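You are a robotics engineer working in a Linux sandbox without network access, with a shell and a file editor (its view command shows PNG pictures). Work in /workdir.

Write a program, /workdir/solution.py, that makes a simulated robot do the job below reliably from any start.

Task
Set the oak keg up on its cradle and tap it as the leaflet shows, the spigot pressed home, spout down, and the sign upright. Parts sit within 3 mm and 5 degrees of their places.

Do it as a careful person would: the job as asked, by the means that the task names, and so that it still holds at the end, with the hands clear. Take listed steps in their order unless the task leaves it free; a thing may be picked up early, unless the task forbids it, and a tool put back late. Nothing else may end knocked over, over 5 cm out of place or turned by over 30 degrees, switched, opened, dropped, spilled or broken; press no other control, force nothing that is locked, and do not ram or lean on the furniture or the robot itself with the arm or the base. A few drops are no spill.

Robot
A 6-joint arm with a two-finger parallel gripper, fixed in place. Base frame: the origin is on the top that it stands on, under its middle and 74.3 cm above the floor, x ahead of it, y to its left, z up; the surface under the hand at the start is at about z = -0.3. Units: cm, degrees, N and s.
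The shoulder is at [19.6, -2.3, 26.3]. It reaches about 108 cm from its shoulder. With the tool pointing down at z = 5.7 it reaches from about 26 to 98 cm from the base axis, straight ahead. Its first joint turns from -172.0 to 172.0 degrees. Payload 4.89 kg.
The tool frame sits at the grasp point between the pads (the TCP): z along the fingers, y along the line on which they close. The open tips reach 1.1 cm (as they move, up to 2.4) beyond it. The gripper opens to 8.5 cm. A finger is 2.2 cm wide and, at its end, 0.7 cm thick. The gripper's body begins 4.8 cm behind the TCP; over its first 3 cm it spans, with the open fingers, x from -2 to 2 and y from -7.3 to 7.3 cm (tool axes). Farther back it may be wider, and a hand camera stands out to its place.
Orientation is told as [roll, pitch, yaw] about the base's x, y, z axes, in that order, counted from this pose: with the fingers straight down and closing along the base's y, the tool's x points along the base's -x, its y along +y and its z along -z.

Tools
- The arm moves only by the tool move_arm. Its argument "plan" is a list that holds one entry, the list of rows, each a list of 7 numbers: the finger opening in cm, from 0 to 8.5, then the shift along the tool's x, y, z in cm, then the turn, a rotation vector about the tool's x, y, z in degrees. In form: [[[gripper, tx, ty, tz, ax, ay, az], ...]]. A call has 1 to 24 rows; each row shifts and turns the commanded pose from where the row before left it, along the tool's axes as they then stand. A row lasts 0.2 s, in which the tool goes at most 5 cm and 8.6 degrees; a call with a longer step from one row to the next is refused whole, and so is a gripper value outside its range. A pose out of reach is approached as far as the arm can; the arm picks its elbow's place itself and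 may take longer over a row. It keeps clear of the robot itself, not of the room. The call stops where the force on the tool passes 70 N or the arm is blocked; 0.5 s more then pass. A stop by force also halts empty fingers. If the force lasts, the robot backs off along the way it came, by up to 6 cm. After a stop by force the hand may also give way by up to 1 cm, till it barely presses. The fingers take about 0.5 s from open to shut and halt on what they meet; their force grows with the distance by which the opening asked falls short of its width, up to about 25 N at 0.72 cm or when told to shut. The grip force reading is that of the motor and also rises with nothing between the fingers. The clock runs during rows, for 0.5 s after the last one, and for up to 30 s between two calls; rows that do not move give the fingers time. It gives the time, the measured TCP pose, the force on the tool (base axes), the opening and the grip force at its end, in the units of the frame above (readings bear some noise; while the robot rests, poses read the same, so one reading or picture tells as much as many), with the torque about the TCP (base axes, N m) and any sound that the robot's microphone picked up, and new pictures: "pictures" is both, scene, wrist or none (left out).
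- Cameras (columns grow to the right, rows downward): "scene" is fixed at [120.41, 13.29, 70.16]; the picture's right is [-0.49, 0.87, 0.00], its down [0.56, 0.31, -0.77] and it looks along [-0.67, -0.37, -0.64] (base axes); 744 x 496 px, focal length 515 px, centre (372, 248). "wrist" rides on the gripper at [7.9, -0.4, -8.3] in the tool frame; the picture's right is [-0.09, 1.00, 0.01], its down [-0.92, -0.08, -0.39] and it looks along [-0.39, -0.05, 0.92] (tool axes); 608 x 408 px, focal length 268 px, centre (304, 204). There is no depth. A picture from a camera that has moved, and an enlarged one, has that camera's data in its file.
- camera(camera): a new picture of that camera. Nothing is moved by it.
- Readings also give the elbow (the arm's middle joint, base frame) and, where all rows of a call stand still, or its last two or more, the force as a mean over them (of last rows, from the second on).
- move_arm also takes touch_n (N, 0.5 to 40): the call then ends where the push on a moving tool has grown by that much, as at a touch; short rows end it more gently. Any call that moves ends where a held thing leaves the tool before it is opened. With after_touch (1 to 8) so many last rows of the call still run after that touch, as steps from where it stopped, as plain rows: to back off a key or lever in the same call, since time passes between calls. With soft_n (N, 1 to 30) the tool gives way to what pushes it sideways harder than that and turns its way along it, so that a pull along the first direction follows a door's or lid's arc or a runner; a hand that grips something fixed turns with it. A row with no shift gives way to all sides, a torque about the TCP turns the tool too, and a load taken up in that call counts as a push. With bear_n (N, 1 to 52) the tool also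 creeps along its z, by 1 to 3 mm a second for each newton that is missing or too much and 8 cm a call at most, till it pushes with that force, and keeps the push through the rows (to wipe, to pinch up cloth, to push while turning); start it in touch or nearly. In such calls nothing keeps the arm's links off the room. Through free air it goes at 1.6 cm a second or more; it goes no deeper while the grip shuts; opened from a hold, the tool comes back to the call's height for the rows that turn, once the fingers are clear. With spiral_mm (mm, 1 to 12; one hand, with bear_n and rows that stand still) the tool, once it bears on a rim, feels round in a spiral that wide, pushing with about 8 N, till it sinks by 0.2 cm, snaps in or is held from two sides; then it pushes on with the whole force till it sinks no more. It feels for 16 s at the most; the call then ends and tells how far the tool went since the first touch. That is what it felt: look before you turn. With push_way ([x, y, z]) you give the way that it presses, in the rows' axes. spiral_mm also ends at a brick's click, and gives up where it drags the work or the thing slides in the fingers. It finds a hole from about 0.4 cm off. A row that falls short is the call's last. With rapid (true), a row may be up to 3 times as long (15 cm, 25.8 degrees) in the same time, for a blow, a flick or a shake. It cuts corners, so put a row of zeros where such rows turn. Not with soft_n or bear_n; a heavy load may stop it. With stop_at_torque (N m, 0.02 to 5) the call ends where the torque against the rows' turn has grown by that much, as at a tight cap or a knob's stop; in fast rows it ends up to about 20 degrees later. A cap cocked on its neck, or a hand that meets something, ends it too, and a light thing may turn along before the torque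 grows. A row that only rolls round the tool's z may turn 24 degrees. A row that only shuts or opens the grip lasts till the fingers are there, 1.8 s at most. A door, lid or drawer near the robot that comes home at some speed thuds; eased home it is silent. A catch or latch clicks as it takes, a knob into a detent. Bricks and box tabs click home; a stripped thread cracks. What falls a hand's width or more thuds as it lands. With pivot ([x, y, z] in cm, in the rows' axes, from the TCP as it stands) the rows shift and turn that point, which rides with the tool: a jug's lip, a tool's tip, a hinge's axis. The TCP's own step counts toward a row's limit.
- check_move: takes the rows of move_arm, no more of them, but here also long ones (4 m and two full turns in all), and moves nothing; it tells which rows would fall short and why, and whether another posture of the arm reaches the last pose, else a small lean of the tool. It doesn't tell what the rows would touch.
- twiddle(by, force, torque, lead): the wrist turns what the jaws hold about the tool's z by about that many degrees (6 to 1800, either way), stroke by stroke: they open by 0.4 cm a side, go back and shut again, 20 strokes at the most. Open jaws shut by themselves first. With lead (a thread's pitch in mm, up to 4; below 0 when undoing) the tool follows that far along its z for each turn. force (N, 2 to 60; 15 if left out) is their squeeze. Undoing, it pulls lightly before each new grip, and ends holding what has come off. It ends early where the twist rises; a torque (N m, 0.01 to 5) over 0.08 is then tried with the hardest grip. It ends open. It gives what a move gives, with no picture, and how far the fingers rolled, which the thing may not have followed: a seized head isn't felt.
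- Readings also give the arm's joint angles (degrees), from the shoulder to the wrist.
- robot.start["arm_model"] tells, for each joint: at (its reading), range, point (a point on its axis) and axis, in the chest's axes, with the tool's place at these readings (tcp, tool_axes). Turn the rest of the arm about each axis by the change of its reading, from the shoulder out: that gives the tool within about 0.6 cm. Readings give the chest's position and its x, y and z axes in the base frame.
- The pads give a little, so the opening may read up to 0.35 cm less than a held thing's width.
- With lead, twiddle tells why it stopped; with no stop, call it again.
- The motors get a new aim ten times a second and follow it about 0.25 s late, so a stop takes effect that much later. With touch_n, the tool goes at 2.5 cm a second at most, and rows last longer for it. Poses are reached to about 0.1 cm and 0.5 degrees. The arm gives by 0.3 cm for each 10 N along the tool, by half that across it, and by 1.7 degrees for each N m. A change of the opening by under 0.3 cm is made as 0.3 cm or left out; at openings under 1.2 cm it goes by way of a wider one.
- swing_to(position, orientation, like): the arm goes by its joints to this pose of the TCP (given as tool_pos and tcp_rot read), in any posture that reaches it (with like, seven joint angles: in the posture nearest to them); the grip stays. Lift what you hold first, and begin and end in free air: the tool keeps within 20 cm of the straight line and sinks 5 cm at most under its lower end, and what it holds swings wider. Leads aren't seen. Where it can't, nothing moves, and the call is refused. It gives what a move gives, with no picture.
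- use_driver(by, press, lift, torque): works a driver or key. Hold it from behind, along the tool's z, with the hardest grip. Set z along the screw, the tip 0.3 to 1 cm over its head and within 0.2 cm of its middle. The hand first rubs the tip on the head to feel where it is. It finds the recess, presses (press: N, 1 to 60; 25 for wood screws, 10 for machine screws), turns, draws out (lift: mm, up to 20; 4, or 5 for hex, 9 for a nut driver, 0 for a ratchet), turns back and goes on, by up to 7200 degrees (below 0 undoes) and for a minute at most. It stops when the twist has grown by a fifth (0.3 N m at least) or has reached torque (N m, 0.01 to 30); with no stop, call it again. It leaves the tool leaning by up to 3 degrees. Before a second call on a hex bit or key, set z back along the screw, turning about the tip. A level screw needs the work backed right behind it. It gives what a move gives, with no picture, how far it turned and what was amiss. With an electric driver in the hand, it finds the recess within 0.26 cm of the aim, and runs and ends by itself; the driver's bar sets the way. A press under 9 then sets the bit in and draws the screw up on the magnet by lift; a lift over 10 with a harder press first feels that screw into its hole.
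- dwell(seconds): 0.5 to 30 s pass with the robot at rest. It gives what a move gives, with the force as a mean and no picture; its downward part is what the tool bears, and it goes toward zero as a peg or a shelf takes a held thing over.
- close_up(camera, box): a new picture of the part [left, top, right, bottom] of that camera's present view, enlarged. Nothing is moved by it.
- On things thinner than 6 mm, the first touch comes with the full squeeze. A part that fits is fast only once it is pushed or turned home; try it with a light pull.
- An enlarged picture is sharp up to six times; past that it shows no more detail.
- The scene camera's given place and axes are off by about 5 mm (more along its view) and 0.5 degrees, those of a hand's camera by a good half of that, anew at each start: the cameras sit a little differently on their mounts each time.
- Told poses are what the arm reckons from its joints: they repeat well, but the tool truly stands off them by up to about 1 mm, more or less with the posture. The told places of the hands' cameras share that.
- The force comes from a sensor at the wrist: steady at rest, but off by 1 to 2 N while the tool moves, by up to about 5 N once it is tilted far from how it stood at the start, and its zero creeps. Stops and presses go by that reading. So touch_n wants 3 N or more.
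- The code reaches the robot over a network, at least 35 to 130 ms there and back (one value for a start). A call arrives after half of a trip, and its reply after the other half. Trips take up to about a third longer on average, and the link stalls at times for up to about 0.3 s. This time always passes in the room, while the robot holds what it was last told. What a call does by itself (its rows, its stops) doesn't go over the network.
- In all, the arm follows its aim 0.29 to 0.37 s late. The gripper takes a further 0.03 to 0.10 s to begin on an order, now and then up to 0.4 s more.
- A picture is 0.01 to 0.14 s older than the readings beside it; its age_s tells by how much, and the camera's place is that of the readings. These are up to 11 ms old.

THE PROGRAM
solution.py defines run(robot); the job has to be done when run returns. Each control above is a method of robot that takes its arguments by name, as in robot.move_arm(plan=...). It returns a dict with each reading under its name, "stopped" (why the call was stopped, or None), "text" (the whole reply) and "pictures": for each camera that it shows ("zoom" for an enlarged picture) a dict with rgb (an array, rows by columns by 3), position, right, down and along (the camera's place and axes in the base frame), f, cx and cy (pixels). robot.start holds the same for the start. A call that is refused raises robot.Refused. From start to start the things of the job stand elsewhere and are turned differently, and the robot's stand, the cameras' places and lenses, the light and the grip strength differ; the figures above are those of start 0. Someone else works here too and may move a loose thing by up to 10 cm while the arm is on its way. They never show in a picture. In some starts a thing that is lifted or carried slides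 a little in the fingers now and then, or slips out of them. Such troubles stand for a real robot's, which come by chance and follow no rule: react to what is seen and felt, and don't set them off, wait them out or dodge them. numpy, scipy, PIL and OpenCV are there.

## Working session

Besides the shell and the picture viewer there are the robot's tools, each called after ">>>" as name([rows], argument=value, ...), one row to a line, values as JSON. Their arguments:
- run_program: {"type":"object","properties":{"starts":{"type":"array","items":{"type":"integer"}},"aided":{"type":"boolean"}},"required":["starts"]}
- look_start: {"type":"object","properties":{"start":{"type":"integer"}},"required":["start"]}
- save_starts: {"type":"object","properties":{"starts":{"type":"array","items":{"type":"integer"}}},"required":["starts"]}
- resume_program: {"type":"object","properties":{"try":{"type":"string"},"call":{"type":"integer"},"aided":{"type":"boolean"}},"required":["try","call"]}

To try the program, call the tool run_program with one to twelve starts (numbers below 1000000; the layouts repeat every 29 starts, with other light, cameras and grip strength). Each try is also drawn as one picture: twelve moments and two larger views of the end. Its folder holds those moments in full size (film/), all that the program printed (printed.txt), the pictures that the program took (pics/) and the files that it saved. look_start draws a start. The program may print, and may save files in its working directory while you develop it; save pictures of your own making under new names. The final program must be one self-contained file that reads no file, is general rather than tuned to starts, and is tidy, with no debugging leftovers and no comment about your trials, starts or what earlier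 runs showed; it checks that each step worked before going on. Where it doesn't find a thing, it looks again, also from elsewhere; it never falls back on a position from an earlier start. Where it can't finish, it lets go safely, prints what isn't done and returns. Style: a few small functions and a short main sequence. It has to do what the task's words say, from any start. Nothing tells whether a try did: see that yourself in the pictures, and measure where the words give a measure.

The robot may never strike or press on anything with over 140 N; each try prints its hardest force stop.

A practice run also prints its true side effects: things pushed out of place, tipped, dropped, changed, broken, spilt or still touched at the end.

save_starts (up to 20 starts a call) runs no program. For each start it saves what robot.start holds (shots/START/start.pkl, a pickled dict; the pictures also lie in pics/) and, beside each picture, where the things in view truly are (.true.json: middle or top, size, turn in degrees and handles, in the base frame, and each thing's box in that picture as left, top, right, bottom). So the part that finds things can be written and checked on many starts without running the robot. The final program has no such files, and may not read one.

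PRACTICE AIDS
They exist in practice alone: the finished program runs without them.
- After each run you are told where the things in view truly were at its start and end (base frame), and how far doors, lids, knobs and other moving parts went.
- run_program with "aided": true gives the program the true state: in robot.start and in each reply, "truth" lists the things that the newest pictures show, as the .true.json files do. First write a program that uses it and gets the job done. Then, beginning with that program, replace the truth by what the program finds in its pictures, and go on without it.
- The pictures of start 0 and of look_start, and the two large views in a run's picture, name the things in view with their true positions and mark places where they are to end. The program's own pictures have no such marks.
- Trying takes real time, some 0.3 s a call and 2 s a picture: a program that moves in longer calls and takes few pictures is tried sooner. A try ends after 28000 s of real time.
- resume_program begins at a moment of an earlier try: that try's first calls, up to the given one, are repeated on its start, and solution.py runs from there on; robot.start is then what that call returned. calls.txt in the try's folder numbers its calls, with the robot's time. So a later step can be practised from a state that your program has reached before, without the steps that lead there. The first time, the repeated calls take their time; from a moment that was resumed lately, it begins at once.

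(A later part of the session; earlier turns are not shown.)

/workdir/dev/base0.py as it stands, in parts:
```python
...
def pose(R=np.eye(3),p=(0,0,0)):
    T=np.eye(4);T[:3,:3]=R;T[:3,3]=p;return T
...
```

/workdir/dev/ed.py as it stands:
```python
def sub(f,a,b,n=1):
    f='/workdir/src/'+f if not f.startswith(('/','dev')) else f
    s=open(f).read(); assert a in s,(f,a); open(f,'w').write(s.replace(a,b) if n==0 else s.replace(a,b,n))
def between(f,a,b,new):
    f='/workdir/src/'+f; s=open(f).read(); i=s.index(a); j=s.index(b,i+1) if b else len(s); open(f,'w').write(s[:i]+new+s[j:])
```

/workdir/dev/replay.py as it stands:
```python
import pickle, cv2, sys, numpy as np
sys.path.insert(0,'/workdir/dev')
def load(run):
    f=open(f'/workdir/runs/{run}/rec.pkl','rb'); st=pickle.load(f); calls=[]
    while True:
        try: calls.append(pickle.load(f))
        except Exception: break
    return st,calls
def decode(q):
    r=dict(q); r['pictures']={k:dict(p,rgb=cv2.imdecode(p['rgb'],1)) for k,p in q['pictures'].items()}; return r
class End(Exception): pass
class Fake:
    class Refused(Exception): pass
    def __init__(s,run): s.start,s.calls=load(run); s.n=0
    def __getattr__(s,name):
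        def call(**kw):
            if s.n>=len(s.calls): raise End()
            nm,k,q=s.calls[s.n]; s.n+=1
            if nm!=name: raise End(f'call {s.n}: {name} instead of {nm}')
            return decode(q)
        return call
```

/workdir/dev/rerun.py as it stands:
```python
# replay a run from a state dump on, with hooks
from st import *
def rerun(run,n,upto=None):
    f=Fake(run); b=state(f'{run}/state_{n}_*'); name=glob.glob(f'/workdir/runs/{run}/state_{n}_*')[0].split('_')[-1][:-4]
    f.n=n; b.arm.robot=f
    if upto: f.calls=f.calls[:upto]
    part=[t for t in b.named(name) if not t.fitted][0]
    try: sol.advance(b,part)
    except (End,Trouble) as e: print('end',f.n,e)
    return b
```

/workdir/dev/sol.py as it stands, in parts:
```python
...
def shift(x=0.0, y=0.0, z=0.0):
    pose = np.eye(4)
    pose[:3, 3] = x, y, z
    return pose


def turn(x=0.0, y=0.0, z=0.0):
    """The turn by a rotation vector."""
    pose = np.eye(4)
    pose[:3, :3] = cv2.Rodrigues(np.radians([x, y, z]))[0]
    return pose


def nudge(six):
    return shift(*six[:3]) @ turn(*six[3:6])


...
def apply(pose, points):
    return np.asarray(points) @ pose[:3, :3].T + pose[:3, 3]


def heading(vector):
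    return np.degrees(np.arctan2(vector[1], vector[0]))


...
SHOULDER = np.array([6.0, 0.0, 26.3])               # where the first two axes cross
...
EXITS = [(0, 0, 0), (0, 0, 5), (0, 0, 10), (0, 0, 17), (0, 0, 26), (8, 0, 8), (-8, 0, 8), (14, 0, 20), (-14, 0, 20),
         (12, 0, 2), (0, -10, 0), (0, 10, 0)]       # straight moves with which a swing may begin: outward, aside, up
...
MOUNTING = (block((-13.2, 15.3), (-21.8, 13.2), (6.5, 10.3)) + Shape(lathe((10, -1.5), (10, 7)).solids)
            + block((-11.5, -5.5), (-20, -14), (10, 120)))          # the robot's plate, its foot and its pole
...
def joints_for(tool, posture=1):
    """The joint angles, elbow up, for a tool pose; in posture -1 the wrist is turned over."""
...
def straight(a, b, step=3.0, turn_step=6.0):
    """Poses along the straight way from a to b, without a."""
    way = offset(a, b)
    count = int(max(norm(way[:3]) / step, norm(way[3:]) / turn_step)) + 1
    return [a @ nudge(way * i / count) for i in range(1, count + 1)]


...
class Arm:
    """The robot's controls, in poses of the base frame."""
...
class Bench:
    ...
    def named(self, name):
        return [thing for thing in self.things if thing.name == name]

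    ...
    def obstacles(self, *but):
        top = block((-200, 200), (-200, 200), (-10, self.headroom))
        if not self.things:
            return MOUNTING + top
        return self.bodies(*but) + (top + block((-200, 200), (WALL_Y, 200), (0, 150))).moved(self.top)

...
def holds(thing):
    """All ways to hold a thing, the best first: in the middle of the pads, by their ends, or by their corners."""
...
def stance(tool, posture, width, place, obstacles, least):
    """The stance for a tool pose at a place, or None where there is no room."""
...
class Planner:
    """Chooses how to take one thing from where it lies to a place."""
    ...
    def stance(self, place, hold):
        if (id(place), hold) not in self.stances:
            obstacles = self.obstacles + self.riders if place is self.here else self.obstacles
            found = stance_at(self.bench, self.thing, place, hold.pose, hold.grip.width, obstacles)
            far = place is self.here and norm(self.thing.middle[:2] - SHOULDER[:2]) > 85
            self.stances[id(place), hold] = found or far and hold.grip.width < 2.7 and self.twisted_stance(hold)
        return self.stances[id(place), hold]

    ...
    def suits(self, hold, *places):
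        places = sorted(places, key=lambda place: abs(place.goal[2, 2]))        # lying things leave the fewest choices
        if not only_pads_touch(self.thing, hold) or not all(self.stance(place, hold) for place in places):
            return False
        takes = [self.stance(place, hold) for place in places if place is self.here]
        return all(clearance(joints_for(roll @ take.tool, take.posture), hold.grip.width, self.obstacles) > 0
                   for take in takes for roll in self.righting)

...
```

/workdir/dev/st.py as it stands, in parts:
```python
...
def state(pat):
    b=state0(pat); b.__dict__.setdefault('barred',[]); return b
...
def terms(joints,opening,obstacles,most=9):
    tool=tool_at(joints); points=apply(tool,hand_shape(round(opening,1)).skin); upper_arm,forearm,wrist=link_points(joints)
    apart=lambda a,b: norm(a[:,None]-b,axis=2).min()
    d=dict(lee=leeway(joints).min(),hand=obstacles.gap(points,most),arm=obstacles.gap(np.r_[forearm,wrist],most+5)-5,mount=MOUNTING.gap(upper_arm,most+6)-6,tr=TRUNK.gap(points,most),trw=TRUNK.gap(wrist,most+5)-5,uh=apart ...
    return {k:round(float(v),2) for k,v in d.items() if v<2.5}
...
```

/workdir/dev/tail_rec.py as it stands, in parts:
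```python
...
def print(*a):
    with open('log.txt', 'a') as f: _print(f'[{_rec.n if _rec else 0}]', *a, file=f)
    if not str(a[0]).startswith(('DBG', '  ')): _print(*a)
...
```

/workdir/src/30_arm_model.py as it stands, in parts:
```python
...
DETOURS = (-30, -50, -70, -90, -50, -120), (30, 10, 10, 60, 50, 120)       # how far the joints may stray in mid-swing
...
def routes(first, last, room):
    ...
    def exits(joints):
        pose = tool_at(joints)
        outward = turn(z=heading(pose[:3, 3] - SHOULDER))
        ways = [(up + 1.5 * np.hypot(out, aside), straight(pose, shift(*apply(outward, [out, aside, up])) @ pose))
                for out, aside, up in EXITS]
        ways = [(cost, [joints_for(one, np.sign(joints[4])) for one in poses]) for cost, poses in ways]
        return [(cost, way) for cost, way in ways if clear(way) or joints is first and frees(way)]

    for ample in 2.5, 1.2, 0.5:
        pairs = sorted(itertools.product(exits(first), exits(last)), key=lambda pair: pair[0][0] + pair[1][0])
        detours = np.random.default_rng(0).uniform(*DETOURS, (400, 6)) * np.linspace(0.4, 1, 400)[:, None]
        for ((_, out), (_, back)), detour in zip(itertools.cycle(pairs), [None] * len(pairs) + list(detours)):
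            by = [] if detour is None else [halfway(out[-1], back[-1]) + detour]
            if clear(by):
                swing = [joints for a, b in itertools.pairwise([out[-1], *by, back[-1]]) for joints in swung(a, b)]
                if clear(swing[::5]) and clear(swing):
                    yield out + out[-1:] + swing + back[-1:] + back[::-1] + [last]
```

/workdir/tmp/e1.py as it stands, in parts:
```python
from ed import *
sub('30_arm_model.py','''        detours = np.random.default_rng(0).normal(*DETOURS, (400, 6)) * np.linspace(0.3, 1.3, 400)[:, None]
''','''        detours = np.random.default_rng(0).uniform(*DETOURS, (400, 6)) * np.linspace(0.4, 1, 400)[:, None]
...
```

```bash
cd /workdir && cat > tmp/c7.py <<'E'
from rerun import *
import time
for pat in ['065_start2908/state_368*','065_start2906/state_395*']:
    b=state(pat); sp=b.named('spigot')[0]; P=Planner(b,sp); pl=sp.place
    rows=[]
    for h in holds(sp):
        if h.cost<30 and P.suits(h,P.here,pl):
            s=P.stance(pl,h); t=P.stance(P.here,h)
            rows.append((round(h.cost+s.cost+t.cost),h,s,t))
    for c,h,s,t in sorted(rows,key=lambda r:r[0])[:2]:
        b.held,b.hold=sp,h.pose; b.arm.reading['width']=2.3
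        room=b.room(); pose=s.hover; outward=turn(z=heading(pose[:3,3]-SHOULDER)); print(pat,c,pose[:3,3])
        for out,aside,up in EXITS+[(0,-5,0),(0,-5,3),(3,-8,3),(5,-10,5),(5,-15,8)]:
            way=straight(pose, shift(*apply(outward, [out, aside, up])) @ pose)
            r=[room(joints_for(p,-1)) for p in way]; k=int(np.argmin(r))
            print('  ',(out,aside,up),np.round(r,1),terms(joints_for(way[k],-1),2.3,b.obstacles()))
        b.held=None
E
T=560 ./P tmp/c7.py
```

```text
065_start2908/state_368* 86 [20.42 -9.34  9.77]
   (0, 0, 0) [1.3] {'hand': 2.24, 'tr': 1.79, 'uh': 1.32, 'uw': 1.96}
   (0, 0, 5) [1.2 1.3] {'tr': 1.79, 'uh': 1.24}
   (0, 0, 10) [ 1.2  1.3  0.3 -3. ] {'lee': -8.36, 'tr': 1.79, 'uh': 0.2}
   (0, 0, 17) [  1.3   1.3  -1.   -4.7  -8.2 -11.5] {'lee': -22.48, 'tr': 2.44, 'uh': 1.06}
   (0, 0, 26) [  1.3   1.3  -1.2  -5.   -8.5 -11.9  -9.8  -6.9  -4.1] {'lee': -23.09, 'uh': 1.14}
   (8, 0, 8) [-0.2 -1.8 -1.1 -0.7] {'hand': 1.65}
   (-8, 0, 8) [-1.5 -4.1 -2.2 -2.2] {'hand': 1.09, 'tr': -1.43, 'trw': 2.2, 'uh': -4.11, 'uw': -1.69}
   (14, 0, 20) [  0.1  -1.1  -0.8  -1.4  -4.1  -6.5  -8.9 -11.2 -11.4] {'lee': -22.3}
   (-14, 0, 20) [-0.8 -2.6 -2.2 -2.2 -2.2 -2.2 -2.2 -2.2 -2.2] {'hand': 1.56, 'tr': -0.77, 'uh': -2.6, 'uw': -0.15}
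   (12, 0, 2) [-0.5 -2.4 -1.8 -1.5 -0.9] {'hand': 0.83}
   (0, -10, 0) [ 1.3  0.8 -0.5 -1.8] {'hand': -1.65, 'arm': 0.18}
   (0, 10, 0) [-0.2 -1.4 -0.  -0.5] {'hand': 1.33, 'tr': 0.85, 'uh': 1.99}
   (0, -5, 0) [1.3 0.8] {'hand': 0.91, 'uh': 1.74, 'uw': 2.35}
   (0, -5, 3) [1.3 0.8] {'hand': 0.91, 'uh': 1.86}
   (3, -8, 3) [2.  2.4 2.2 1.7] {'hand': 1.8}
   (5, -10, 5) [1.8 2.3 2.7 2.6 2.3] {}
   (5, -15, 8) [2.3 2.2 1.6 1.8 1.5 0.3] {'lee': -2.9}
065_start2908/state_368* 94 [ 20.67 -13.33   9.77]
   (0, 0, 0) [1.3] {}
   (0, 0, 5) [1.3 1.3] {}
   (0, 0, 10) [ 1.3  1.3  0.7 -2.6] {'lee': -7.59, 'uh': 1.59}
   (0, 0, 17) [  1.3   1.3  -0.6  -4.2  -7.6 -10.8] {'lee': -21.38, 'uh': 2.43}
   (0, 0, 26) [  1.3   1.3  -0.8  -4.5  -7.9 -11.2 -10.5  -7.6  -4.8] {'lee': -21.99}
   (8, 0, 8) [ 0.   1.2  2.4 -0.2] {'lee': -3.59}
   (-8, 0, 8) [-0.1 -2.5 -2.2 -2.2] {'hand': 1.13, 'arm': 0.22, 'tr': 2.08, 'uh': -2.53, 'uw': -0.23}
   (14, 0, 20) [  0.3   0.9   1.8  -0.9  -3.4  -5.8  -8.1 -10.4 -12.5] {'lee': -24.25}
   (-14, 0, 20) [ 0.5 -1.2 -4.9 -2.2 -2.2 -2.2 -2.2 -2.2 -2.2] {'lee': -3.53, 'arm': -0.73, 'tr': 1.57, 'uh': -4.89, 'uw': 0.36}
   (12, 0, 2) [0.5 1.1 1.5 2.4 2.5] {}
   (0, -10, 0) [ 1.7  0.2 -1.1 -1.8] {'hand': -1.84, 'arm': 0.17}
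   (0, 10, 0) [-0.5 -2.4 -3.6 -3.1] {'hand': -0.41}
   (0, -5, 0) [1.7 0.2] {'hand': 0.72, 'arm': 0.19}
   (0, -5, 3) [2.3 0.2] {'hand': 0.73, 'arm': 0.19}
   (3, -8, 3) [2.3 2.3 1.6 0.8] {'hand': 0.93}
   (5, -10, 5) [2.2 2.5 2.2 1.6 1.5] {'lee': 2.11, 'hand': 2.05}
   (5, -15, 8) [ 2.4  1.8  0.8  0.8  1.4 -0.4] {'lee': -4.0, 'arm': 2.37}
065_start2906/state_395* 70 [ 19.85 -15.32   9.18]
   (0, 0, 0) [1.] {'hand': 2.36, 'arm': 0.97, 'uh': 1.85, 'uw': 2.36}
   (0, 0, 5) [1. 1.] {'arm': 0.97, 'uh': 1.83}
   (0, 0, 10) [ 1.   1.   1.  -1.9] {'lee': -6.57, 'arm': 0.97, 'uh': 0.95}
   (0, 0, 17) [  1.    1.    0.   -3.7  -7.1 -10.4] {'lee': -20.7, 'arm': 0.97, 'uh': 1.49}
   (0, 0, 26) [  1.    1.   -0.2  -3.9  -7.5 -10.8 -10.9  -7.9  -5.1] {'lee': -21.46, 'arm': 0.97, 'uh': 2.43}
   (8, 0, 8) [ 0.  -1.3 -0.1  1. ] {}
   (-8, 0, 8) [-1.3 -3.7 -2.2 -2.2] {'hand': 0.92, 'arm': -3.39, 'uh': -3.65, 'uw': -1.37}
   (14, 0, 20) [  0.3  -0.7  -0.1   0.2  -2.3  -4.6  -6.9  -9.1 -11.3] {'lee': -22.11}
   (-14, 0, 20) [-0.8 -2.5 -5.8 -2.2 -2.2 -2.2 -2.2 -2.2 -2.2] {'lee': -3.56, 'arm': -3.59, 'tr': 2.19, 'trw': 2.27, 'uh': -5.77, 'uw': -0.9}
   (12, 0, 2) [-0.2 -1.7 -0.6 -0.1  0.8] {'hand': 2.17}
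   (0, -10, 0) [-1.7 -1.7 -1.8 -2.7] {'hand': -1.9, 'arm': -2.71}
   (0, 10, 0) [-0.5 -1.8 -0.8 -1.1] {'hand': 1.58, 'uh': 2.36}
   (0, -5, 0) [-1.7 -1.7] {'hand': -0.34, 'arm': -1.73}
   (0, -5, 3) [-1.7 -1.7] {'hand': -0.1, 'arm': -1.73}
   (3, -8, 3) [-0.4  0.8  0.5 -0.3] {'hand': 1.5, 'arm': -0.39}
   (5, -10, 5) [-0.   1.6  1.   0.4  1.2] {'hand': 1.69, 'arm': -0.02}
   (5, -15, 8) [-0.3  0.8 -0.1  0.1 -0.3 -0.5] {'lee': -3.92, 'arm': -0.48}
065_start2906/state_395* 72 [ 20.01 -15.32   9.19]
   (0, 0, 0) [1.3] {}
   (0, 0, 5) [1.3 1.4] {}
   (0, 0, 10) [ 1.3  1.4  1.4 -1.5] {'lee': -5.91}
   (0, 0, 17) [ 1.3  1.4  0.3 -3.2 -6.6 -9.8] {'lee': -19.59}
   (0, 0, 26) [  1.3   1.4   0.1  -3.5  -6.9 -10.1 -11.6  -8.7  -5.9] {'lee': -22.67}
   (8, 0, 8) [ 0.  -1.3 -0.1  0.3] {'hand': 2.35}
   (-8, 0, 8) [ 1.2 -1.3 -4.8 -2.2] {'lee': -0.49, 'hand': 2.46, 'arm': -2.39, 'tr': 1.23, 'trw': 2.32, 'uh': -4.84, 'uw': -0.95}
   (14, 0, 20) [  0.3  -0.7  -0.2  -0.3  -2.9  -5.3  -7.6  -9.9 -12.1] {'lee': -23.51}
   (-14, 0, 20) [ 1.8  0.1 -2.8 -6.6 -2.2 -2.2 -2.2 -2.2 -2.2] {'lee': -8.89, 'arm': -2.64, 'tr': 1.05, 'trw': 2.09, 'uh': -6.61, 'uw': 0.47}
   (12, 0, 2) [-0.3 -1.8 -0.6 -0.3  0.7] {'hand': 1.8}
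   (0, -10, 0) [ 1.  -0.2 -1.8 -1.8] {'hand': -1.84, 'arm': -0.78}
   (0, 10, 0) [-0.5 -1.8 -0.8 -1.4] {'hand': 1.26}
   (0, -5, 0) [ 1.  -0.2] {'hand': -0.11, 'arm': 0.8}
   (0, -5, 3) [ 1.6 -0.2] {'hand': -0.11, 'arm': 0.8}
   (3, -8, 3) [ 1.8  1.5  0.5 -0.3] {'hand': -0.3}
   (5, -10, 5) [2.  1.8 1.  0.5 2. ] {'hand': 0.47}
   (5, -15, 8) [ 2.   0.9 -0.1  1.6  1.5  0.2] {'hand': 0.47}
```

```bash
cd /workdir && cat > tmp/e.py <<'E'
from ed import *
between('30_arm_model.py','EXITS = ','DETOURS','''EXITS = [(0, 0, 0), (0, 0, 5), (0, 0, 10), (0, 0, 17), (0, 0, 26),         # how a swing may begin: outward, aside, up
         (8, 0, 8), (-8, 0, 8), (14, 0, 20), (-14, 0, 20), (12, 0, 2), (0, -10, 0), (0, 10, 0), (5, -10, 5)]
''')
sub('30_arm_model.py','''    for ample in 2.5, 1.2, 0.5:
''','''    count = 400 if first[4] * last[4] > 0 else 1200         # turning the wrist over leaves few ways
    detours = np.random.default_rng(0).uniform(*DETOURS, (count, 6)) * np.linspace(0.4, 1, count)[:, None]
    for ample in 2.5, 1.2, 0.5:
''')
sub('30_arm_model.py','''        detours = np.random.default_rng(0).uniform(*DETOURS, (400, 6)) * np.linspace(0.4, 1, 400)[:, None]
''','')
E
./P tmp/e.py; ./build.sh; sed -i 's/\[:4\]:/[:2]:/' tmp/c6.py; T=560 ./P tmp/c6.py
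```

```text
065_start2908/state_368* 0.986315973763069
   86 [-0.08 -0.01 -1.  ] [-1.  -0.1  0.1] [-4.1 -0.4 -0. ] [-42.  23. 122. 139.  96. -48.] [-74.   7. 146. -28. -95. 100.] 1.32 [(1.2, 66, 15), (1.2, 68, 15), (1.2, 66, 15), (1.2, 68, 15), (1.2, 71, 15)] 15
   94 [ 0.  0. -1.] [-1.  -0.1 -0. ] [-3.6 -4.4 -0. ] [-44.  21. 125. 144.  92. -50.] [-85.   8. 143. -29. -90.  89.] 1.34 [(1.2, 66, 21), (1.2, 66, 21), (1.2, 68, 21), (1.2, 66, 21), (1.2, 67, 21)] 21
065_start2906/state_395* 0.9542732310464533
   70 [ 0.08  0.   -1.  ] [-1.  -0.  -0.1] [-4.  -0.1  0. ] [-54.  24. 123. 148.  89. -55.] [-96.   9. 145. -27. -85.  83.] 0.97 [(0.5, 69, 58), (0.5, 69, 59), (0.5, 65, 60), (0.5, 67, 62), (0.5, 66, 63)] 63
   72 [-0. -0. -1.] [-1. -0.  0.] [-4.  -0.1  0. ] [-52.  25. 120. 143.  93. -53.] [-87.  10. 142. -28. -90.  92.] 1.34 [(0.5, 71, 67), (0.5, 78, 72)] 75
```

>>> run_program(starts=[2908,2906,5052,5054,5081,5083], aided=true)

```text
start 2908: the program ran to its end; ended at 1264 s after 756 calls; force stops 0; side effects: none; picture: runs/066_start2908/film.png
truly, at the start (base frame, cm): cradle rail middle [65.5, -40.8, 1.8], turned -115.0 degrees; cradle saddle middle [39.8, -29.4, 2.5], turned -71.0 degrees; cradle rail middle [19.5, -32.5, 1.8], turned 18.0 degrees; cradle saddle middle [29.4, -48.5, 2.5], turned 135.0 degrees; small oak keg middle [31.4, 16.8, 7.7], turned -84.0 degrees; spigot handle middle [53.9, -33.2, 1.8], turned -35.0 degrees; vent peg middle [46.8, -51.8, 1.5], turned -96.0 degrees; copper drip dish middle [45.1, 7.0, 1.0], turned 93.0 degrees; chalk sign middle [48.1, -45.3, 2.9], turned -84.0 degrees; wooden spigot middle [50.1, -23.1, 2.9], turned -84.0 degrees; keg leaflet middle [63.3, -4.5, 12.7], turned -78.0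 degrees
truly, at the end (base frame, cm): cradle rail middle [34.7, -3.5, 2.6], turned 6.0 degrees; cradle saddle middle [39.7, -7.5, 4.5], turned -84.0 degrees; cradle rail middle [35.7, -12.3, 2.6], turned 6.0 degrees; cradle saddle middle [30.8, -8.4, 4.5], turned 96.0 degrees; small oak keg middle [35.2, -8.0, 11.7], turned -84.0 degrees; spigot handle middle [24.2, -9.1, 9.5], turned -84.0 degrees; wooden bung middle [35.3, -8.0, 19.1], turned 175.0 degrees; vent peg middle [35.3, -8.0, 20.5], turned -111.0 degrees; copper drip dish middle [24.2, -9.1, 1.8], turned 42.0 degrees; chalk sign middle [23.3, -15.8, 3.3], turned -84.0 degrees; wooden spigot middle [26.4, -8.9, 7.2], turned -84.0 degrees; keg leaflet middle [63.3, -4.5, 12.7], turned -78.0 degrees
the rail has slipped out
the dish has slipped out
The keg is set up and tapped.
real 1182 s, robot 867 s, cpu 214

start 2906: the program ran to its end; ended at 1181 s after 769 calls; force stops 0; side effects: none; picture: runs/066_start2906/film.png
truly, at the start (base frame, cm): cradle rail middle [28.8, -29.6, 1.5], turned 176.0 degrees; cradle saddle middle [31.0, -35.0, 2.2], turned 5.0 degrees; cradle rail middle [25.7, -42.9, 1.5], turned 21.0 degrees; cradle saddle middle [31.2, -60.7, 2.2], turned -72.0 degrees; small oak keg middle [33.3, 9.9, 7.2], turned -89.0 degrees; spigot handle middle [44.3, -53.5, 2.0], turned -83.0 degrees; wooden bung middle [41.9, 30.7, 0.8], turned -157.0 degrees; vent peg middle [49.8, -44.6, 1.2], turned 150.0 degrees; copper drip dish middle [25.0, 29.1, 0.7], turned -110.0 degrees; chalk sign middle [37.7, -21.1, 3.7], turned -175.0 degrees; wooden spigot middle [48.2, -31.7, 2.6], turned -89.0 degrees; keg leaflet middle [63.6, -11.8, 12.0], turned -95.0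 degrees
truly, at the end (base frame, cm): 
the dish has slipped out
there is no way to put the handle there
The keg is set up and tapped.
real 1170 s, robot 841 s, cpu 208

start 5052: the program ran to its end; ended at 1130 s after 675 calls; force stops 0; side effects: none; picture: runs/066_start5052/film.png
truly, at the start (base frame, cm): cradle rail middle [28.8, -29.6, 1.5], turned 176.0 degrees; cradle saddle middle [31.0, -35.0, 2.2], turned 5.0 degrees; cradle rail middle [25.7, -42.9, 1.5], turned 21.0 degrees; cradle saddle middle [31.2, -60.7, 2.2], turned -72.0 degrees; small oak keg middle [33.3, 9.9, 7.2], turned -89.0 degrees; spigot handle middle [44.3, -53.5, 2.0], turned -83.0 degrees; wooden bung middle [41.9, 30.7, 0.8], turned -157.0 degrees; vent peg middle [49.8, -44.6, 1.2], turned 150.0 degrees; copper drip dish middle [25.0, 29.1, 0.7], turned -110.0 degrees; chalk sign middle [37.7, -21.1, 3.7], turned -175.0 degrees; wooden spigot middle [48.2, -31.7, 2.6], turned -89.0 degrees; keg leaflet middle [63.6, -11.8, 12.0], turned -95.0 degrees
truly, at the end (base frame, cm): cradle rail middle [34.9, -19.4, 2.2], turned -179.0 degrees; cradle saddle middle [30.5, -15.2, 4.1], turned -89.0 degrees; cradle rail middle [34.7, -10.8, 2.2], turned 1.0 degrees; cradle saddle middle [39.1, -15.1, 4.1], turned -89.0 degrees; small oak keg middle [34.8, -15.2, 11.0], turned -89.0 degrees; spigot handle middle [24.1, -15.4, 8.9], turned 90.0 degrees; wooden bung middle [34.9, -15.2, 18.2], turned 16.0 degrees; vent peg middle [34.9, -15.2, 19.6], turned 19.0 degrees; copper drip dish middle [24.0, -15.3, 1.5], turned -90.0 degrees; chalk sign middle [22.6, -21.7, 2.9], turned 91.0 degrees; wooden spigot middle [26.2, -15.3, 6.7], turned -89.0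 degrees; keg leaflet middle [63.6, -11.8, 12.0], turned -95.0 degrees
The keg is set up and tapped.
real 1142 s, robot 817 s, cpu 198

start 5054: the program ran to its end; ended at 1323 s after 848 calls; force stops 1, the hardest at 76 N; side effects: none; picture: runs/066_start5054/film.png
truly, at the start (base frame, cm): cradle rail middle [65.5, -40.8, 1.8], turned -115.0 degrees; cradle saddle middle [39.8, -29.4, 2.5], turned -71.0 degrees; cradle rail middle [19.5, -32.5, 1.8], turned 18.0 degrees; cradle saddle middle [29.4, -48.5, 2.5], turned 135.0 degrees; small oak keg middle [31.4, 16.8, 7.7], turned -84.0 degrees; spigot handle middle [53.9, -33.2, 1.8], turned -35.0 degrees; wooden bung middle [9.9, 38.2, 1.1], turned 177.0 degrees; vent peg middle [46.8, -51.8, 1.5], turned -96.0 degrees; copper drip dish middle [45.1, 7.0, 1.0], turned 93.0 degrees; chalk sign middle [48.1, -45.3, 2.9], turned -84.0 degrees; wooden spigot middle [50.1, -23.1, 2.9], turned -84.0 degrees; keg leaflet middle [63.3, -4.5, 12.7], turned -78.0 degrees
truly, at the end (base frame, cm): cradle rail middle [34.6, -3.6, 2.6], turned 6.0 degrees; cradle saddle middle [30.6, -8.5, 4.5], turned 96.0 degrees; cradle rail middle [35.5, -12.4, 2.6], turned 6.0 degrees; cradle saddle middle [39.5, -7.5, 4.5], turned 96.0 degrees; small oak keg middle [35.1, -8.0, 11.6], turned -84.0 degrees; spigot handle middle [24.1, -9.2, 9.5], turned -84.0 degrees; wooden bung middle [35.2, -8.0, 19.1], turned -152.0 degrees; vent peg middle [35.2, -8.0, 20.5], turned 19.0 degrees; copper drip dish middle [24.1, -9.1, 1.8], turned 36.0 degrees; chalk sign middle [23.3, -16.0, 3.3], turned -85.0 degrees; wooden spigot middle [26.3, -8.9, 7.2], turned -84.0 degrees; keg leaflet middle [63.3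, -4.5, 12.7], turned -78.0 degrees
the arm was stopped: stopped in row 16: the force on the tool passed its limit at 76 N (the readings are from after the stop); the commanded pose is now the measured one
there is no way to put the saddle there
the sign did not go in
The keg is set up and tapped.
real 1236 s, robot 966 s, cpu 170

start 5081: the program ran to its end; ended at 1106 s after 683 calls; force stops 0; side effects: none; picture: runs/066_start5081/film.png
truly, at the start (base frame, cm): cradle rail middle [28.8, -29.6, 1.5], turned 176.0 degrees; cradle saddle middle [31.0, -35.0, 2.2], turned 5.0 degrees; cradle rail middle [25.7, -42.9, 1.5], turned 21.0 degrees; cradle saddle middle [31.2, -60.7, 2.2], turned -72.0 degrees; small oak keg middle [33.3, 9.9, 7.2], turned -89.0 degrees; spigot handle middle [44.3, -53.5, 2.0], turned -83.0 degrees; wooden bung middle [41.9, 30.7, 0.8], turned -157.0 degrees; vent peg middle [49.8, -44.6, 1.2], turned 150.0 degrees; chalk sign middle [37.7, -21.1, 3.7], turned -175.0 degrees; wooden spigot middle [48.2, -31.7, 2.6], turned -89.0 degrees; keg leaflet middle [63.6, -11.8, 12.0], turned -95.0 degrees
truly, at the end (base frame, cm): cradle rail middle [34.6, -10.8, 2.2], turned -179.0 degrees; cradle saddle middle [30.3, -15.2, 4.1], turned 91.0 degrees; cradle rail middle [34.7, -19.4, 2.2], turned 1.0 degrees; cradle saddle middle [39.0, -15.1, 4.1], turned -89.0 degrees; small oak keg middle [34.7, -15.1, 11.0], turned -89.0 degrees; spigot handle middle [24.0, -15.3, 8.9], turned 91.0 degrees; wooden bung middle [34.7, -15.2, 18.2], turned -144.0 degrees; vent peg middle [34.7, -15.2, 19.6], turned 43.0 degrees; copper drip dish middle [24.1, -15.3, 1.5], turned -91.0 degrees; chalk sign middle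 [22.5, -21.7, 2.9], turned 91.0 degrees; wooden spigot middle [26.1, -15.3, 6.7], turned -89.0 degrees; keg leaflet middle [63.6, -11.8, 12.0], turned -95.0 degrees
The keg is set up and tapped.
real 1122 s, robot 806 s, cpu 190

start 5083: the program ran to its end; ended at 1886 s after 1087 calls; force stops 0; side effects: none; picture: runs/066_start5083/film.png
truly, at the start (base frame, cm): cradle rail middle [65.5, -40.8, 1.8], turned -115.0 degrees; cradle saddle middle [39.8, -29.4, 2.5], turned -71.0 degrees; cradle rail middle [19.5, -32.5, 1.8], turned 18.0 degrees; cradle saddle middle [29.4, -48.5, 2.5], turned 135.0 degrees; small oak keg middle [31.4, 16.8, 7.7], turned -84.0 degrees; spigot handle middle [53.9, -33.2, 1.8], turned -35.0 degrees; wooden bung middle [9.9, 38.2, 1.1], turned 177.0 degrees; vent peg middle [46.8, -51.8, 1.5], turned -96.0 degrees; copper drip dish middle [45.1, 7.0, 1.0], turned 93.0 degrees; chalk sign middle [48.1, -45.3, 2.9], turned -84.0 degrees; wooden spigot middle [50.1, -23.1, 2.9], turned -84.0 degrees
truly, at the end (base frame, cm): cradle rail middle [34.7, -3.6, 2.6], turned -174.0 degrees; cradle saddle middle [30.7, -8.5, 4.5], turned 96.0 degrees; cradle rail middle [35.6, -12.4, 2.6], turned 6.0 degrees; cradle saddle middle [39.6, -7.6, 4.5], turned -84.0 degrees; small oak keg middle [35.3, -8.0, 11.7], turned -84.0 degrees; spigot handle middle [24.3, -9.2, 9.4], turned -84.0 degrees; wooden bung middle [35.3, -8.0, 19.1], turned 138.0 degrees; vent peg middle [35.3, -8.0, 20.5], turned 39.0 degrees; copper drip dish middle [24.2, -9.1, 1.8], turned 6.0 degrees; chalk sign middle [23.3, -15.9, 3.3], turned -84.0 degrees; wooden spigot middle [26.4, -8.9, 7.1], turned -84.0 degrees; keg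 leaflet middle [63.3, -4.5, 12.7], turned -78.0 degrees
the saddle has slipped out
the saddle does not sit in the hand as it should
there is no way to put the saddle there
the sign did not go in
there is no way to put the sign there
The keg is set up and tapped.
real 1747 s, robot 1285 s, cpu 344
```

```bash
cd /workdir && ./S 066; ./L 066_start5054 | grep -B22 -A25 "arm was stopped"
```

```text
## 066_start2906
keg.86 o.05 rac.89 rai.92 rai.9 sad.91 sad.92 sta.85 spi.95 sig.93 dis.96 o.80 bun.94 peg.94 han.27 t.86 dis.77 o.78 | hold min 0.61
170:rail 200:rail spiral 235:rail 267:saddle 297:saddle spiral 331:dish 
  344 STOP stopped in row 20: the held thing left the tool; the commanded po <thud> 
  344 the dish has slipped out 376:dish 413:keg 445:spigot <snap> pull -0.41 pull -0.08 499:handle 
  527 there is no way to put the handle there 547:handle 593:bung 640:bung[0.13 0.16 3.72] 655:peg 710:sign final saddle [-0.11 0.21 0.14] True final dish [-0.1 0.15 3.85] True 
  769 The keg is set up and tapped. 
  769 real 1170 s, robot 841 s, cpu 208
## 066_start2908
keg.85 o.70 rac.91 rai.91 rai.95 sad.93 sad.95 sta.87 spi.95 sig.91 dis.93 o.80 bun.94 peg.93 han.89 rai.86 dis.94 o.80 | hold min 0.39
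170:rail 
  182 STOP stopped in row 6: the held thing left the tool; the commanded pos <thud> 
  182 the rail has slipped out 211:rail 244:rail spiral 281:rail spiral 315:saddle 345:saddle 376:dish 
  388 STOP stopped in row 21: the held thing left the tool; the commanded po <thud> 
  388 the dish has slipped out 424:dish[0.51 1.75 16.73] 457:keg 488:spigot <snap> pull -0.30 547:handle 593:bung 642:peg 696:sign spiral 
  756 The keg is set up and tapped. 
  756 real 1182 s, robot 867 s, cpu 214
## 066_start5052
keg.84 o.01 rac.84 rai.88 rai.83 sad.92 sad.9 sta.85 spi.95 sig.92 dis.96 o.80 bun.94 peg.92 han.43 t.87 | hold min 0.51
175:rail 203:rail 234:rail 265:saddle 297:saddle 329:dish spiral 365:keg 396:spigot J <snap> pull -0.21 pull -0.11 452:handle 514:bung 562:peg 616:sign 
  675 The keg is set up and tapped. 
  675 real 1142 s, robot 817 s, cpu 198
## 066_start5054
keg.83 o.21 rac.91 rai.88 rai.9 sad.94 sad.92 sta.87 spi.95 sig.9 dis.93 o.80 bun.95 peg.92 han.9 | hold min 0.54

  5 STOP stopped in row 16: the force on the tool passed its limit at 76 N 
  5 the arm was stopped: stopped in row 16: the force on the tool passed its limit at 76 N (the readings are from after the stop); the commanded pose is n 179:rail spiral 214:rail 244:saddle 274:saddle 
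  289 there is no way to put the saddle there 307:saddle 344:dish 383:keg 414:spigot <snap> pull -0.18 pull -0.11 466:handle 513:bung 564:peg 619:sign spiral 
  664 the sign did not go in 712:sign J J J J J J J J J J J J J J 
  848 The keg is set up and tapped. 
  848 real 1236 s, robot 966 s, cpu 170
## 066_start5081
keg.84 o.70 rac.89 rai.87 rai.89 sad.92 sad.89 sta.85 spi.95 sig.9 dis.96 o.80 bun.94 peg.94 han t.0 han.32 t.89 | hold min 0.6
180:rail 211:rail spiral 244:rail 274:saddle spiral 307:saddle 338:dish spiral 374:keg 407:spigot <snap> pull -0.55 pull -0.09 462:handle 524:bung 570:peg 624:sign 
  683 The keg is set up and tapped. 
  683 real 1122 s, robot 806 s, cpu 190
## 066_start5083
keg.79 o.21 rac.87 rai.88 rai.89 sad.93 sad.93 sta.87 spi.94 sig.89 dis.9 o.80 bun.94 peg.94 han.94 sad.91 sad.83 sig.6 t.88 sig.84 | hold min 0.22
197:rail spiral 231:rail 262:saddle 297:saddle 
  309 STOP stopped in row 17: the held thing left the tool; the commanded po 
  309 the saddle has slipped out 341:saddle 
  359 the saddle does not sit in the hand as it should 
  361 STOP stopped in row 5: the held thing left the tool; the commanded pos 389:saddle 
  399 there is no way to put the saddle there 418:saddle 448:saddle 481:dish 514:keg 544:spigot <snap> pull -0.23 pull -0.07 596:handle J 644:bung 694:bung[0.04 0.12 2.43] 710:peg 766:sign spiral spiral 
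  814 the sign did not go in 883:sign spiral 915:sign 
  925 there is no way to put the sign there spiral spiral spiral 998:sign spiral 1030:sign 
  1087 The keg is set up and tapped. 
  1087 real 1747 s, robot 1285 s, cpu 344
[5] STOP stopped in row 16: the force on the tool passed its limit at 76 N (the readings are from after the stop); the commanded pose is now
[5] the arm was stopped: stopped in row 16: the force on the tool passed its limit at 76 N (the readings are from after the stop); the comma
[29] calib 6 [-0.478 0.305 0.348 -0.161 0.02 0.093 0.142 0.735 -0.074 -0.044 0.185 0.001 0.003 -0.004 -0.025] 1.4690584506334894 0.984647589
[35] leaflet 2 0.95 0.98 [63.2 -4.5 12.8]
[84] neck 0.83 0.73
[84] found keg [2] 0.83 [31.45 16.87 7.52] 1.5
[88] opening 0.21591569144118652
[100] calib 8 [-0.004 0.001 -0.019 0.045 0.002 0.094 0.157 0.641 -0.084 -0.046 0.151 0.013 0.021 0.01 -0.023] 2.3719617896540424 0.986426154
[106] found rack [2] 0.91 [48.41 -28.7 1.15] 0.7
[112] found rail [2] 0.88 [65.54 -40.74 1.7] 0.2
[118] found rail [2] 0.9 [19.48 -32.56 1.66] 0.2
[124] found saddle [2] 0.94 [29.5 -48.49 2.33] 0.2
[130] found saddle [2] 0.92 [39.92 -29.37 2.38] 0.0
[136] found stand [2] 0.87 [48.15 -45.26 0.51] 0.2
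[142] found spigot [2] 0.95 [50.12 -23.05 2.79] 3.1
[148] found sign [4] 0.9 [48.16 -45.29 2.77] 0.1
[155] found dish [2] 0.93 [45.11 7.02 0.87] 0.2
[158] opening 0.803921568627451
[165] found bung [2] 0.95 [9.85 38.24 0.99] 0.0
[172] found peg [2] 0.92 [46.8 -51.77 1.43] 0.2
[178] found handle [2] 0.9 [53.93 -33.22 1.75] 0.4
[179] scene [-0.82 -0.85 -0.71 -0.31 0.33 0.19] 0.94 [-0.7 0.7]
[179] ==== rail [-0.81 48.36 58.94]
[184] neighbour handle 0.65
[185] before rail [-0.01 0.09 -0. 0.05 -0.07 -0.04] 0.85 lean 10 cost 19 0
[187] grip 1.36 1.38 [0.64 0.2 0.35] None
[190] hold [-0.08 0.03 -0. 0.08 -0.28 0.18] 0.76 0.65 0.76
```

View /workdir/runs/066_start2906/film.png

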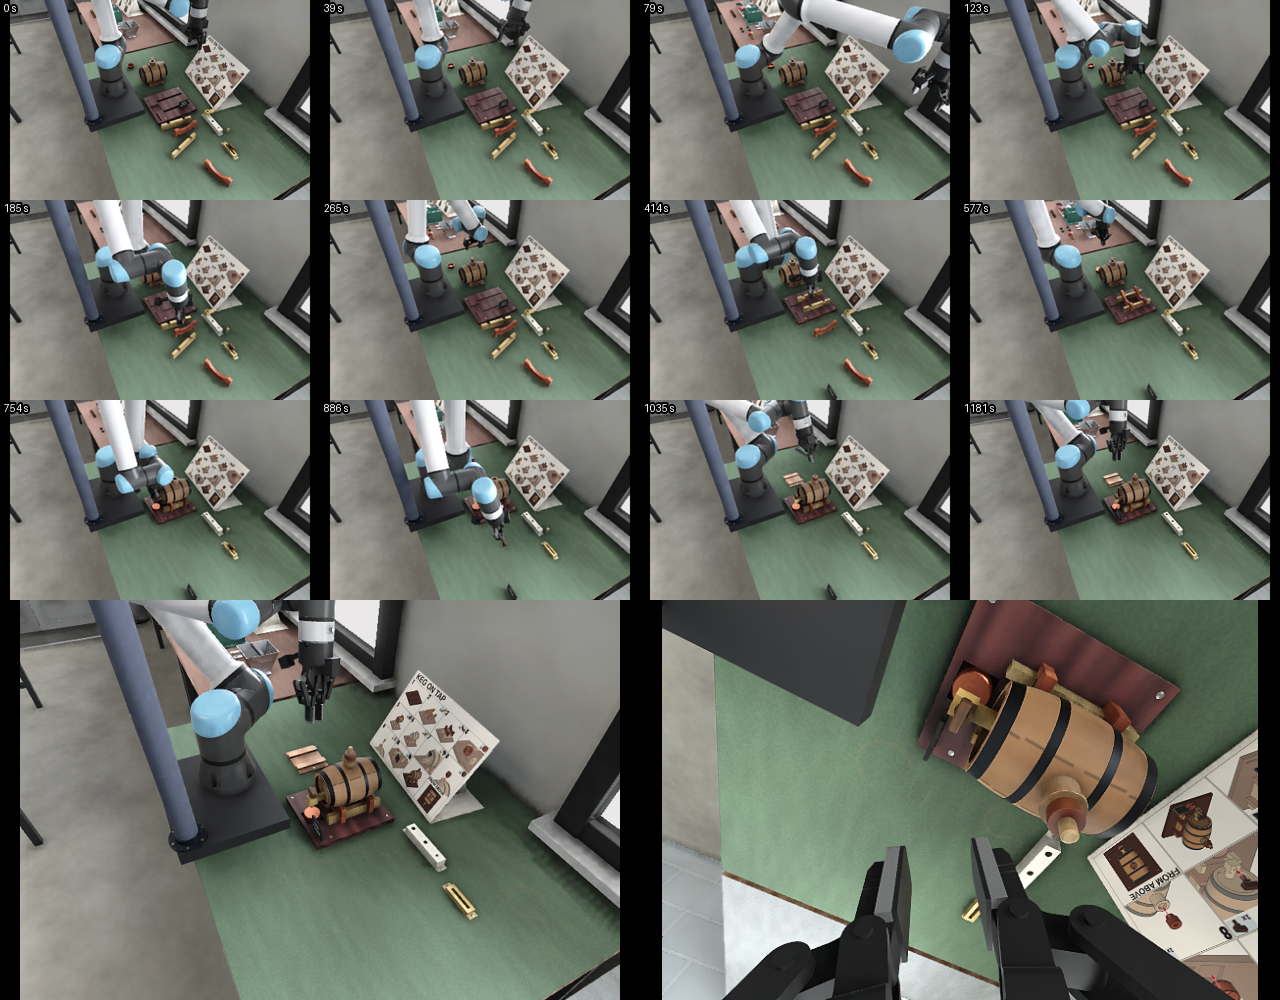

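```bash
cd /workdir && cat > tmp/c1.py <<'E'
from st import *
start,calls=load('066_start5054')
print(start['text'][:400])
for n in range(1,14):
    nm,kw,r=calls[n-1]
    if nm=='check_move': print(n,nm,str(r.get('text'))[:400]); continue
    if nm!='move_arm': print(n,nm,kw); continue
    print(n,len(kw['plan'][0]),{k:v for k,v in kw.items() if k!='plan'},r['time_s'],r.get('tool_pos'),r['tcp_rot'],r.get('joint angles'),r['wrist_force'],r['stopped'])
a=Arm(Fake('066_start5054')); a.reading=calls[1][2]; T=a.tool
for i,row in enumerate(calls[4][1]['plan'][0]):
    T=T@nudge(row[1:]); j=joints_for(T); print(i+1,T[:3,3],j,terms(j,8.5,MOUNTING))
print(calls[4][2]['text'])
E
./P tmp/c1.py | cut -c1-300; ls runs/066_start5054/pics | head; ls runs/066_start5054/film
```

```text
time_s: 0.0
tool_pos: [35.5, -27.79, 25.9]
tcp_rot: [0.0, 0.0, 0.0]
wrist_force: [0.0, 0.0, 0.0]
torque: [0.0, 0.0, 0.0]
width: 8.53
finger_force: 0.0
joint angles: [-62.6, -8.8, 0.0, 126.4, 117.7, 90.0, -62.6]
elbow: [3.58, 6.1, 68.32]
chest position: [0.01, -0.01, 26.3]
chest axes: [[1.0, 0.0, 0.0], [0.0, 1.0, 0.0], [0.0, 0.0, 1.0]]
1 check_move every row is in reach
2 9 {} 2.7 [35.48, -27.76, 33.0] [0.0, 0.0, 0.0] [-62.6, -13.0, 0.0, 118.6, 105.6, 90.0, -62.6] [0.6, -0.8, -0.5] None
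3 camera {'camera': 'scene'}
4 check_move every row is in reach
5 21 {} 7.4 [74.98, -41.77, 36.1] [-9.9, 10.9, 71.3] [-38.7, 37.1, 0.0, 57.1, 107.3, 96.7, -111.8] [-4.8, 0.2, -0.8] stopped in row 16: the force on the tool passed its limit at 76 N (the readings are from after the stop); the commanded pose is now the measured one
6 camera {'camera': 'scene'}
7 check_move every row is in reach
8 21 {} 13.2 [35.32, -3.6, 35.96] [0.2, 0.3, 60.0] [-33.6, -32.2, 0.0, 125.2, 92.8, 90.4, -93.6] [-0.1, -0.8, -0.6] None
9 camera {'camera': 'wrist'}
10 check_move every row is in reach
11 20 {} 18.6 [36.52, -10.85, 34.46] [0.1, 0.2, -30.0] [-44.1, -26.9, 0.0, 125.0, 97.8, 89.9, -14.1] [0.0, -0.3, -0.2] None
12 close_up {'camera': 'wrist', 'box': [122, 0, 528, 273]}
13 check_move every row is in reach
1 [ 35.48 -27.76  33.  ] [-62.6  -12.98 118.57 105.59  90.   -62.6 ] {}
2 [ 35.48 -27.76  33.  ] [-62.6  -12.98 118.57 105.59  90.   -62.6 ] {}
3 [ 36.36 -28.57  33.52] [-61.9  -11.5  116.76 105.63  90.19 -64.05] {}
4 [ 38.21 -30.18  34.49] [-60.47  -8.5  113.08 105.73  90.58 -66.98] {}
5 [ 41.18 -32.46  35.75] [-58.34  -4.02 107.59 105.87  91.16 -71.37] {}
6 [ 44.35 -34.55  36.76] [-56.22   0.45 102.1  106.01  91.74 -75.75] {}
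7 [ 47.72 -36.42  37.52] [-54.09   4.93  96.61 106.14  92.32 -80.13] {}
8 [ 51.25 -38.06  38.04] [-51.96   9.41  91.12 106.28  92.9  -84.51] {}
9 [ 54.91 -39.44  38.32] [-49.83  13.89  85.63 106.42  93.48 -88.89] {}
10 [ 58.69 -40.54  38.36] [-47.7   18.36  80.14 106.56  94.06 -93.28] {}
11 [ 62.54 -41.33  38.17] [-45.57  22.84  74.65 106.7   94.64 -97.66] {}
12 [ 66.43 -41.8   37.75] [ -43.44   27.32   69.16  106.83   95.22 -102.04] {}
13 [ 70.33 -41.95  37.12] [ -41.31   31.79   63.67  106.97   95.8  -106.42] {}
14 [ 74.19 -41.77  36.27] [ -39.19   36.27   58.18  107.11   96.38 -110.8 ] {}
15 [ 78.   -41.24  35.23] [ -37.06   40.74   52.69  107.25   96.96 -115.19] {}
16 [ 81.69 -40.39  34.01] [ -34.93   45.22   47.21  107.39   97.54 -119.57] {}
17 [ 84.1  -39.62  33.09] [ -33.5    48.21   43.53  107.48   97.93 -122.51] {}
18 [ 85.25 -39.2   32.61] [ -32.8    49.69   41.72  107.53   98.12 -123.95] {}
19 [ 85.25 -39.2   32.61] [ -32.8    49.69   41.72  107.53   98.12 -123.95] {}
20 [ 85.25 -39.2   32.61] [ -32.8    49.69   41.72  107.53   98.12 -123.95] {}
21 [ 85.25 -39.2   32.61] [ -32.8    49.69   41.72  107.53   98.12 -123.95] {}
time_s: 7.4
tool_pos: [74.98, -41.77, 36.1]
tcp_rot: [-9.9, 10.9, 71.3]
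wrist_force: [-4.8, 0.2, -0.8]
torque: [0.0, -0.26, 0.1]
width: 8.44
finger_force: 0.1
joint angles: [-38.7, 37.1, 0.0, 57.1, 107.3, 96.7, -111.8]
elbow: [26.49, -15.5, 60.18]
joints allow a turn about the tool's z of: [280.0, -60.0]
chest position: [0.01, -0.01, 26.3]
chest axes: [[1.0, 0.0001, 0.0], [-0.0001, 1.0, 0.0], [0.0, 0.0, 1.0]]
stops so far: 1, the hardest at 76 N
stopped in row 16: the force on the tool passed its limit at 76 N (the readings are from after the stop); the commanded pose is now the measured one
000_scene.json
000_scene.png
000_wrist.json
000_wrist.png
003_scene.json
003_scene.png
006_scene.json
006_scene.png
010_wrist.json
010_wrist.png
00_0s.png
01_30s.png
02_84s.png
03_132s.png
04_214s.png
05_300s.png
06_477s.png
07_660s.png
08_819s.png
09_957s.png
10_1177s.png
11_1323s.png
```

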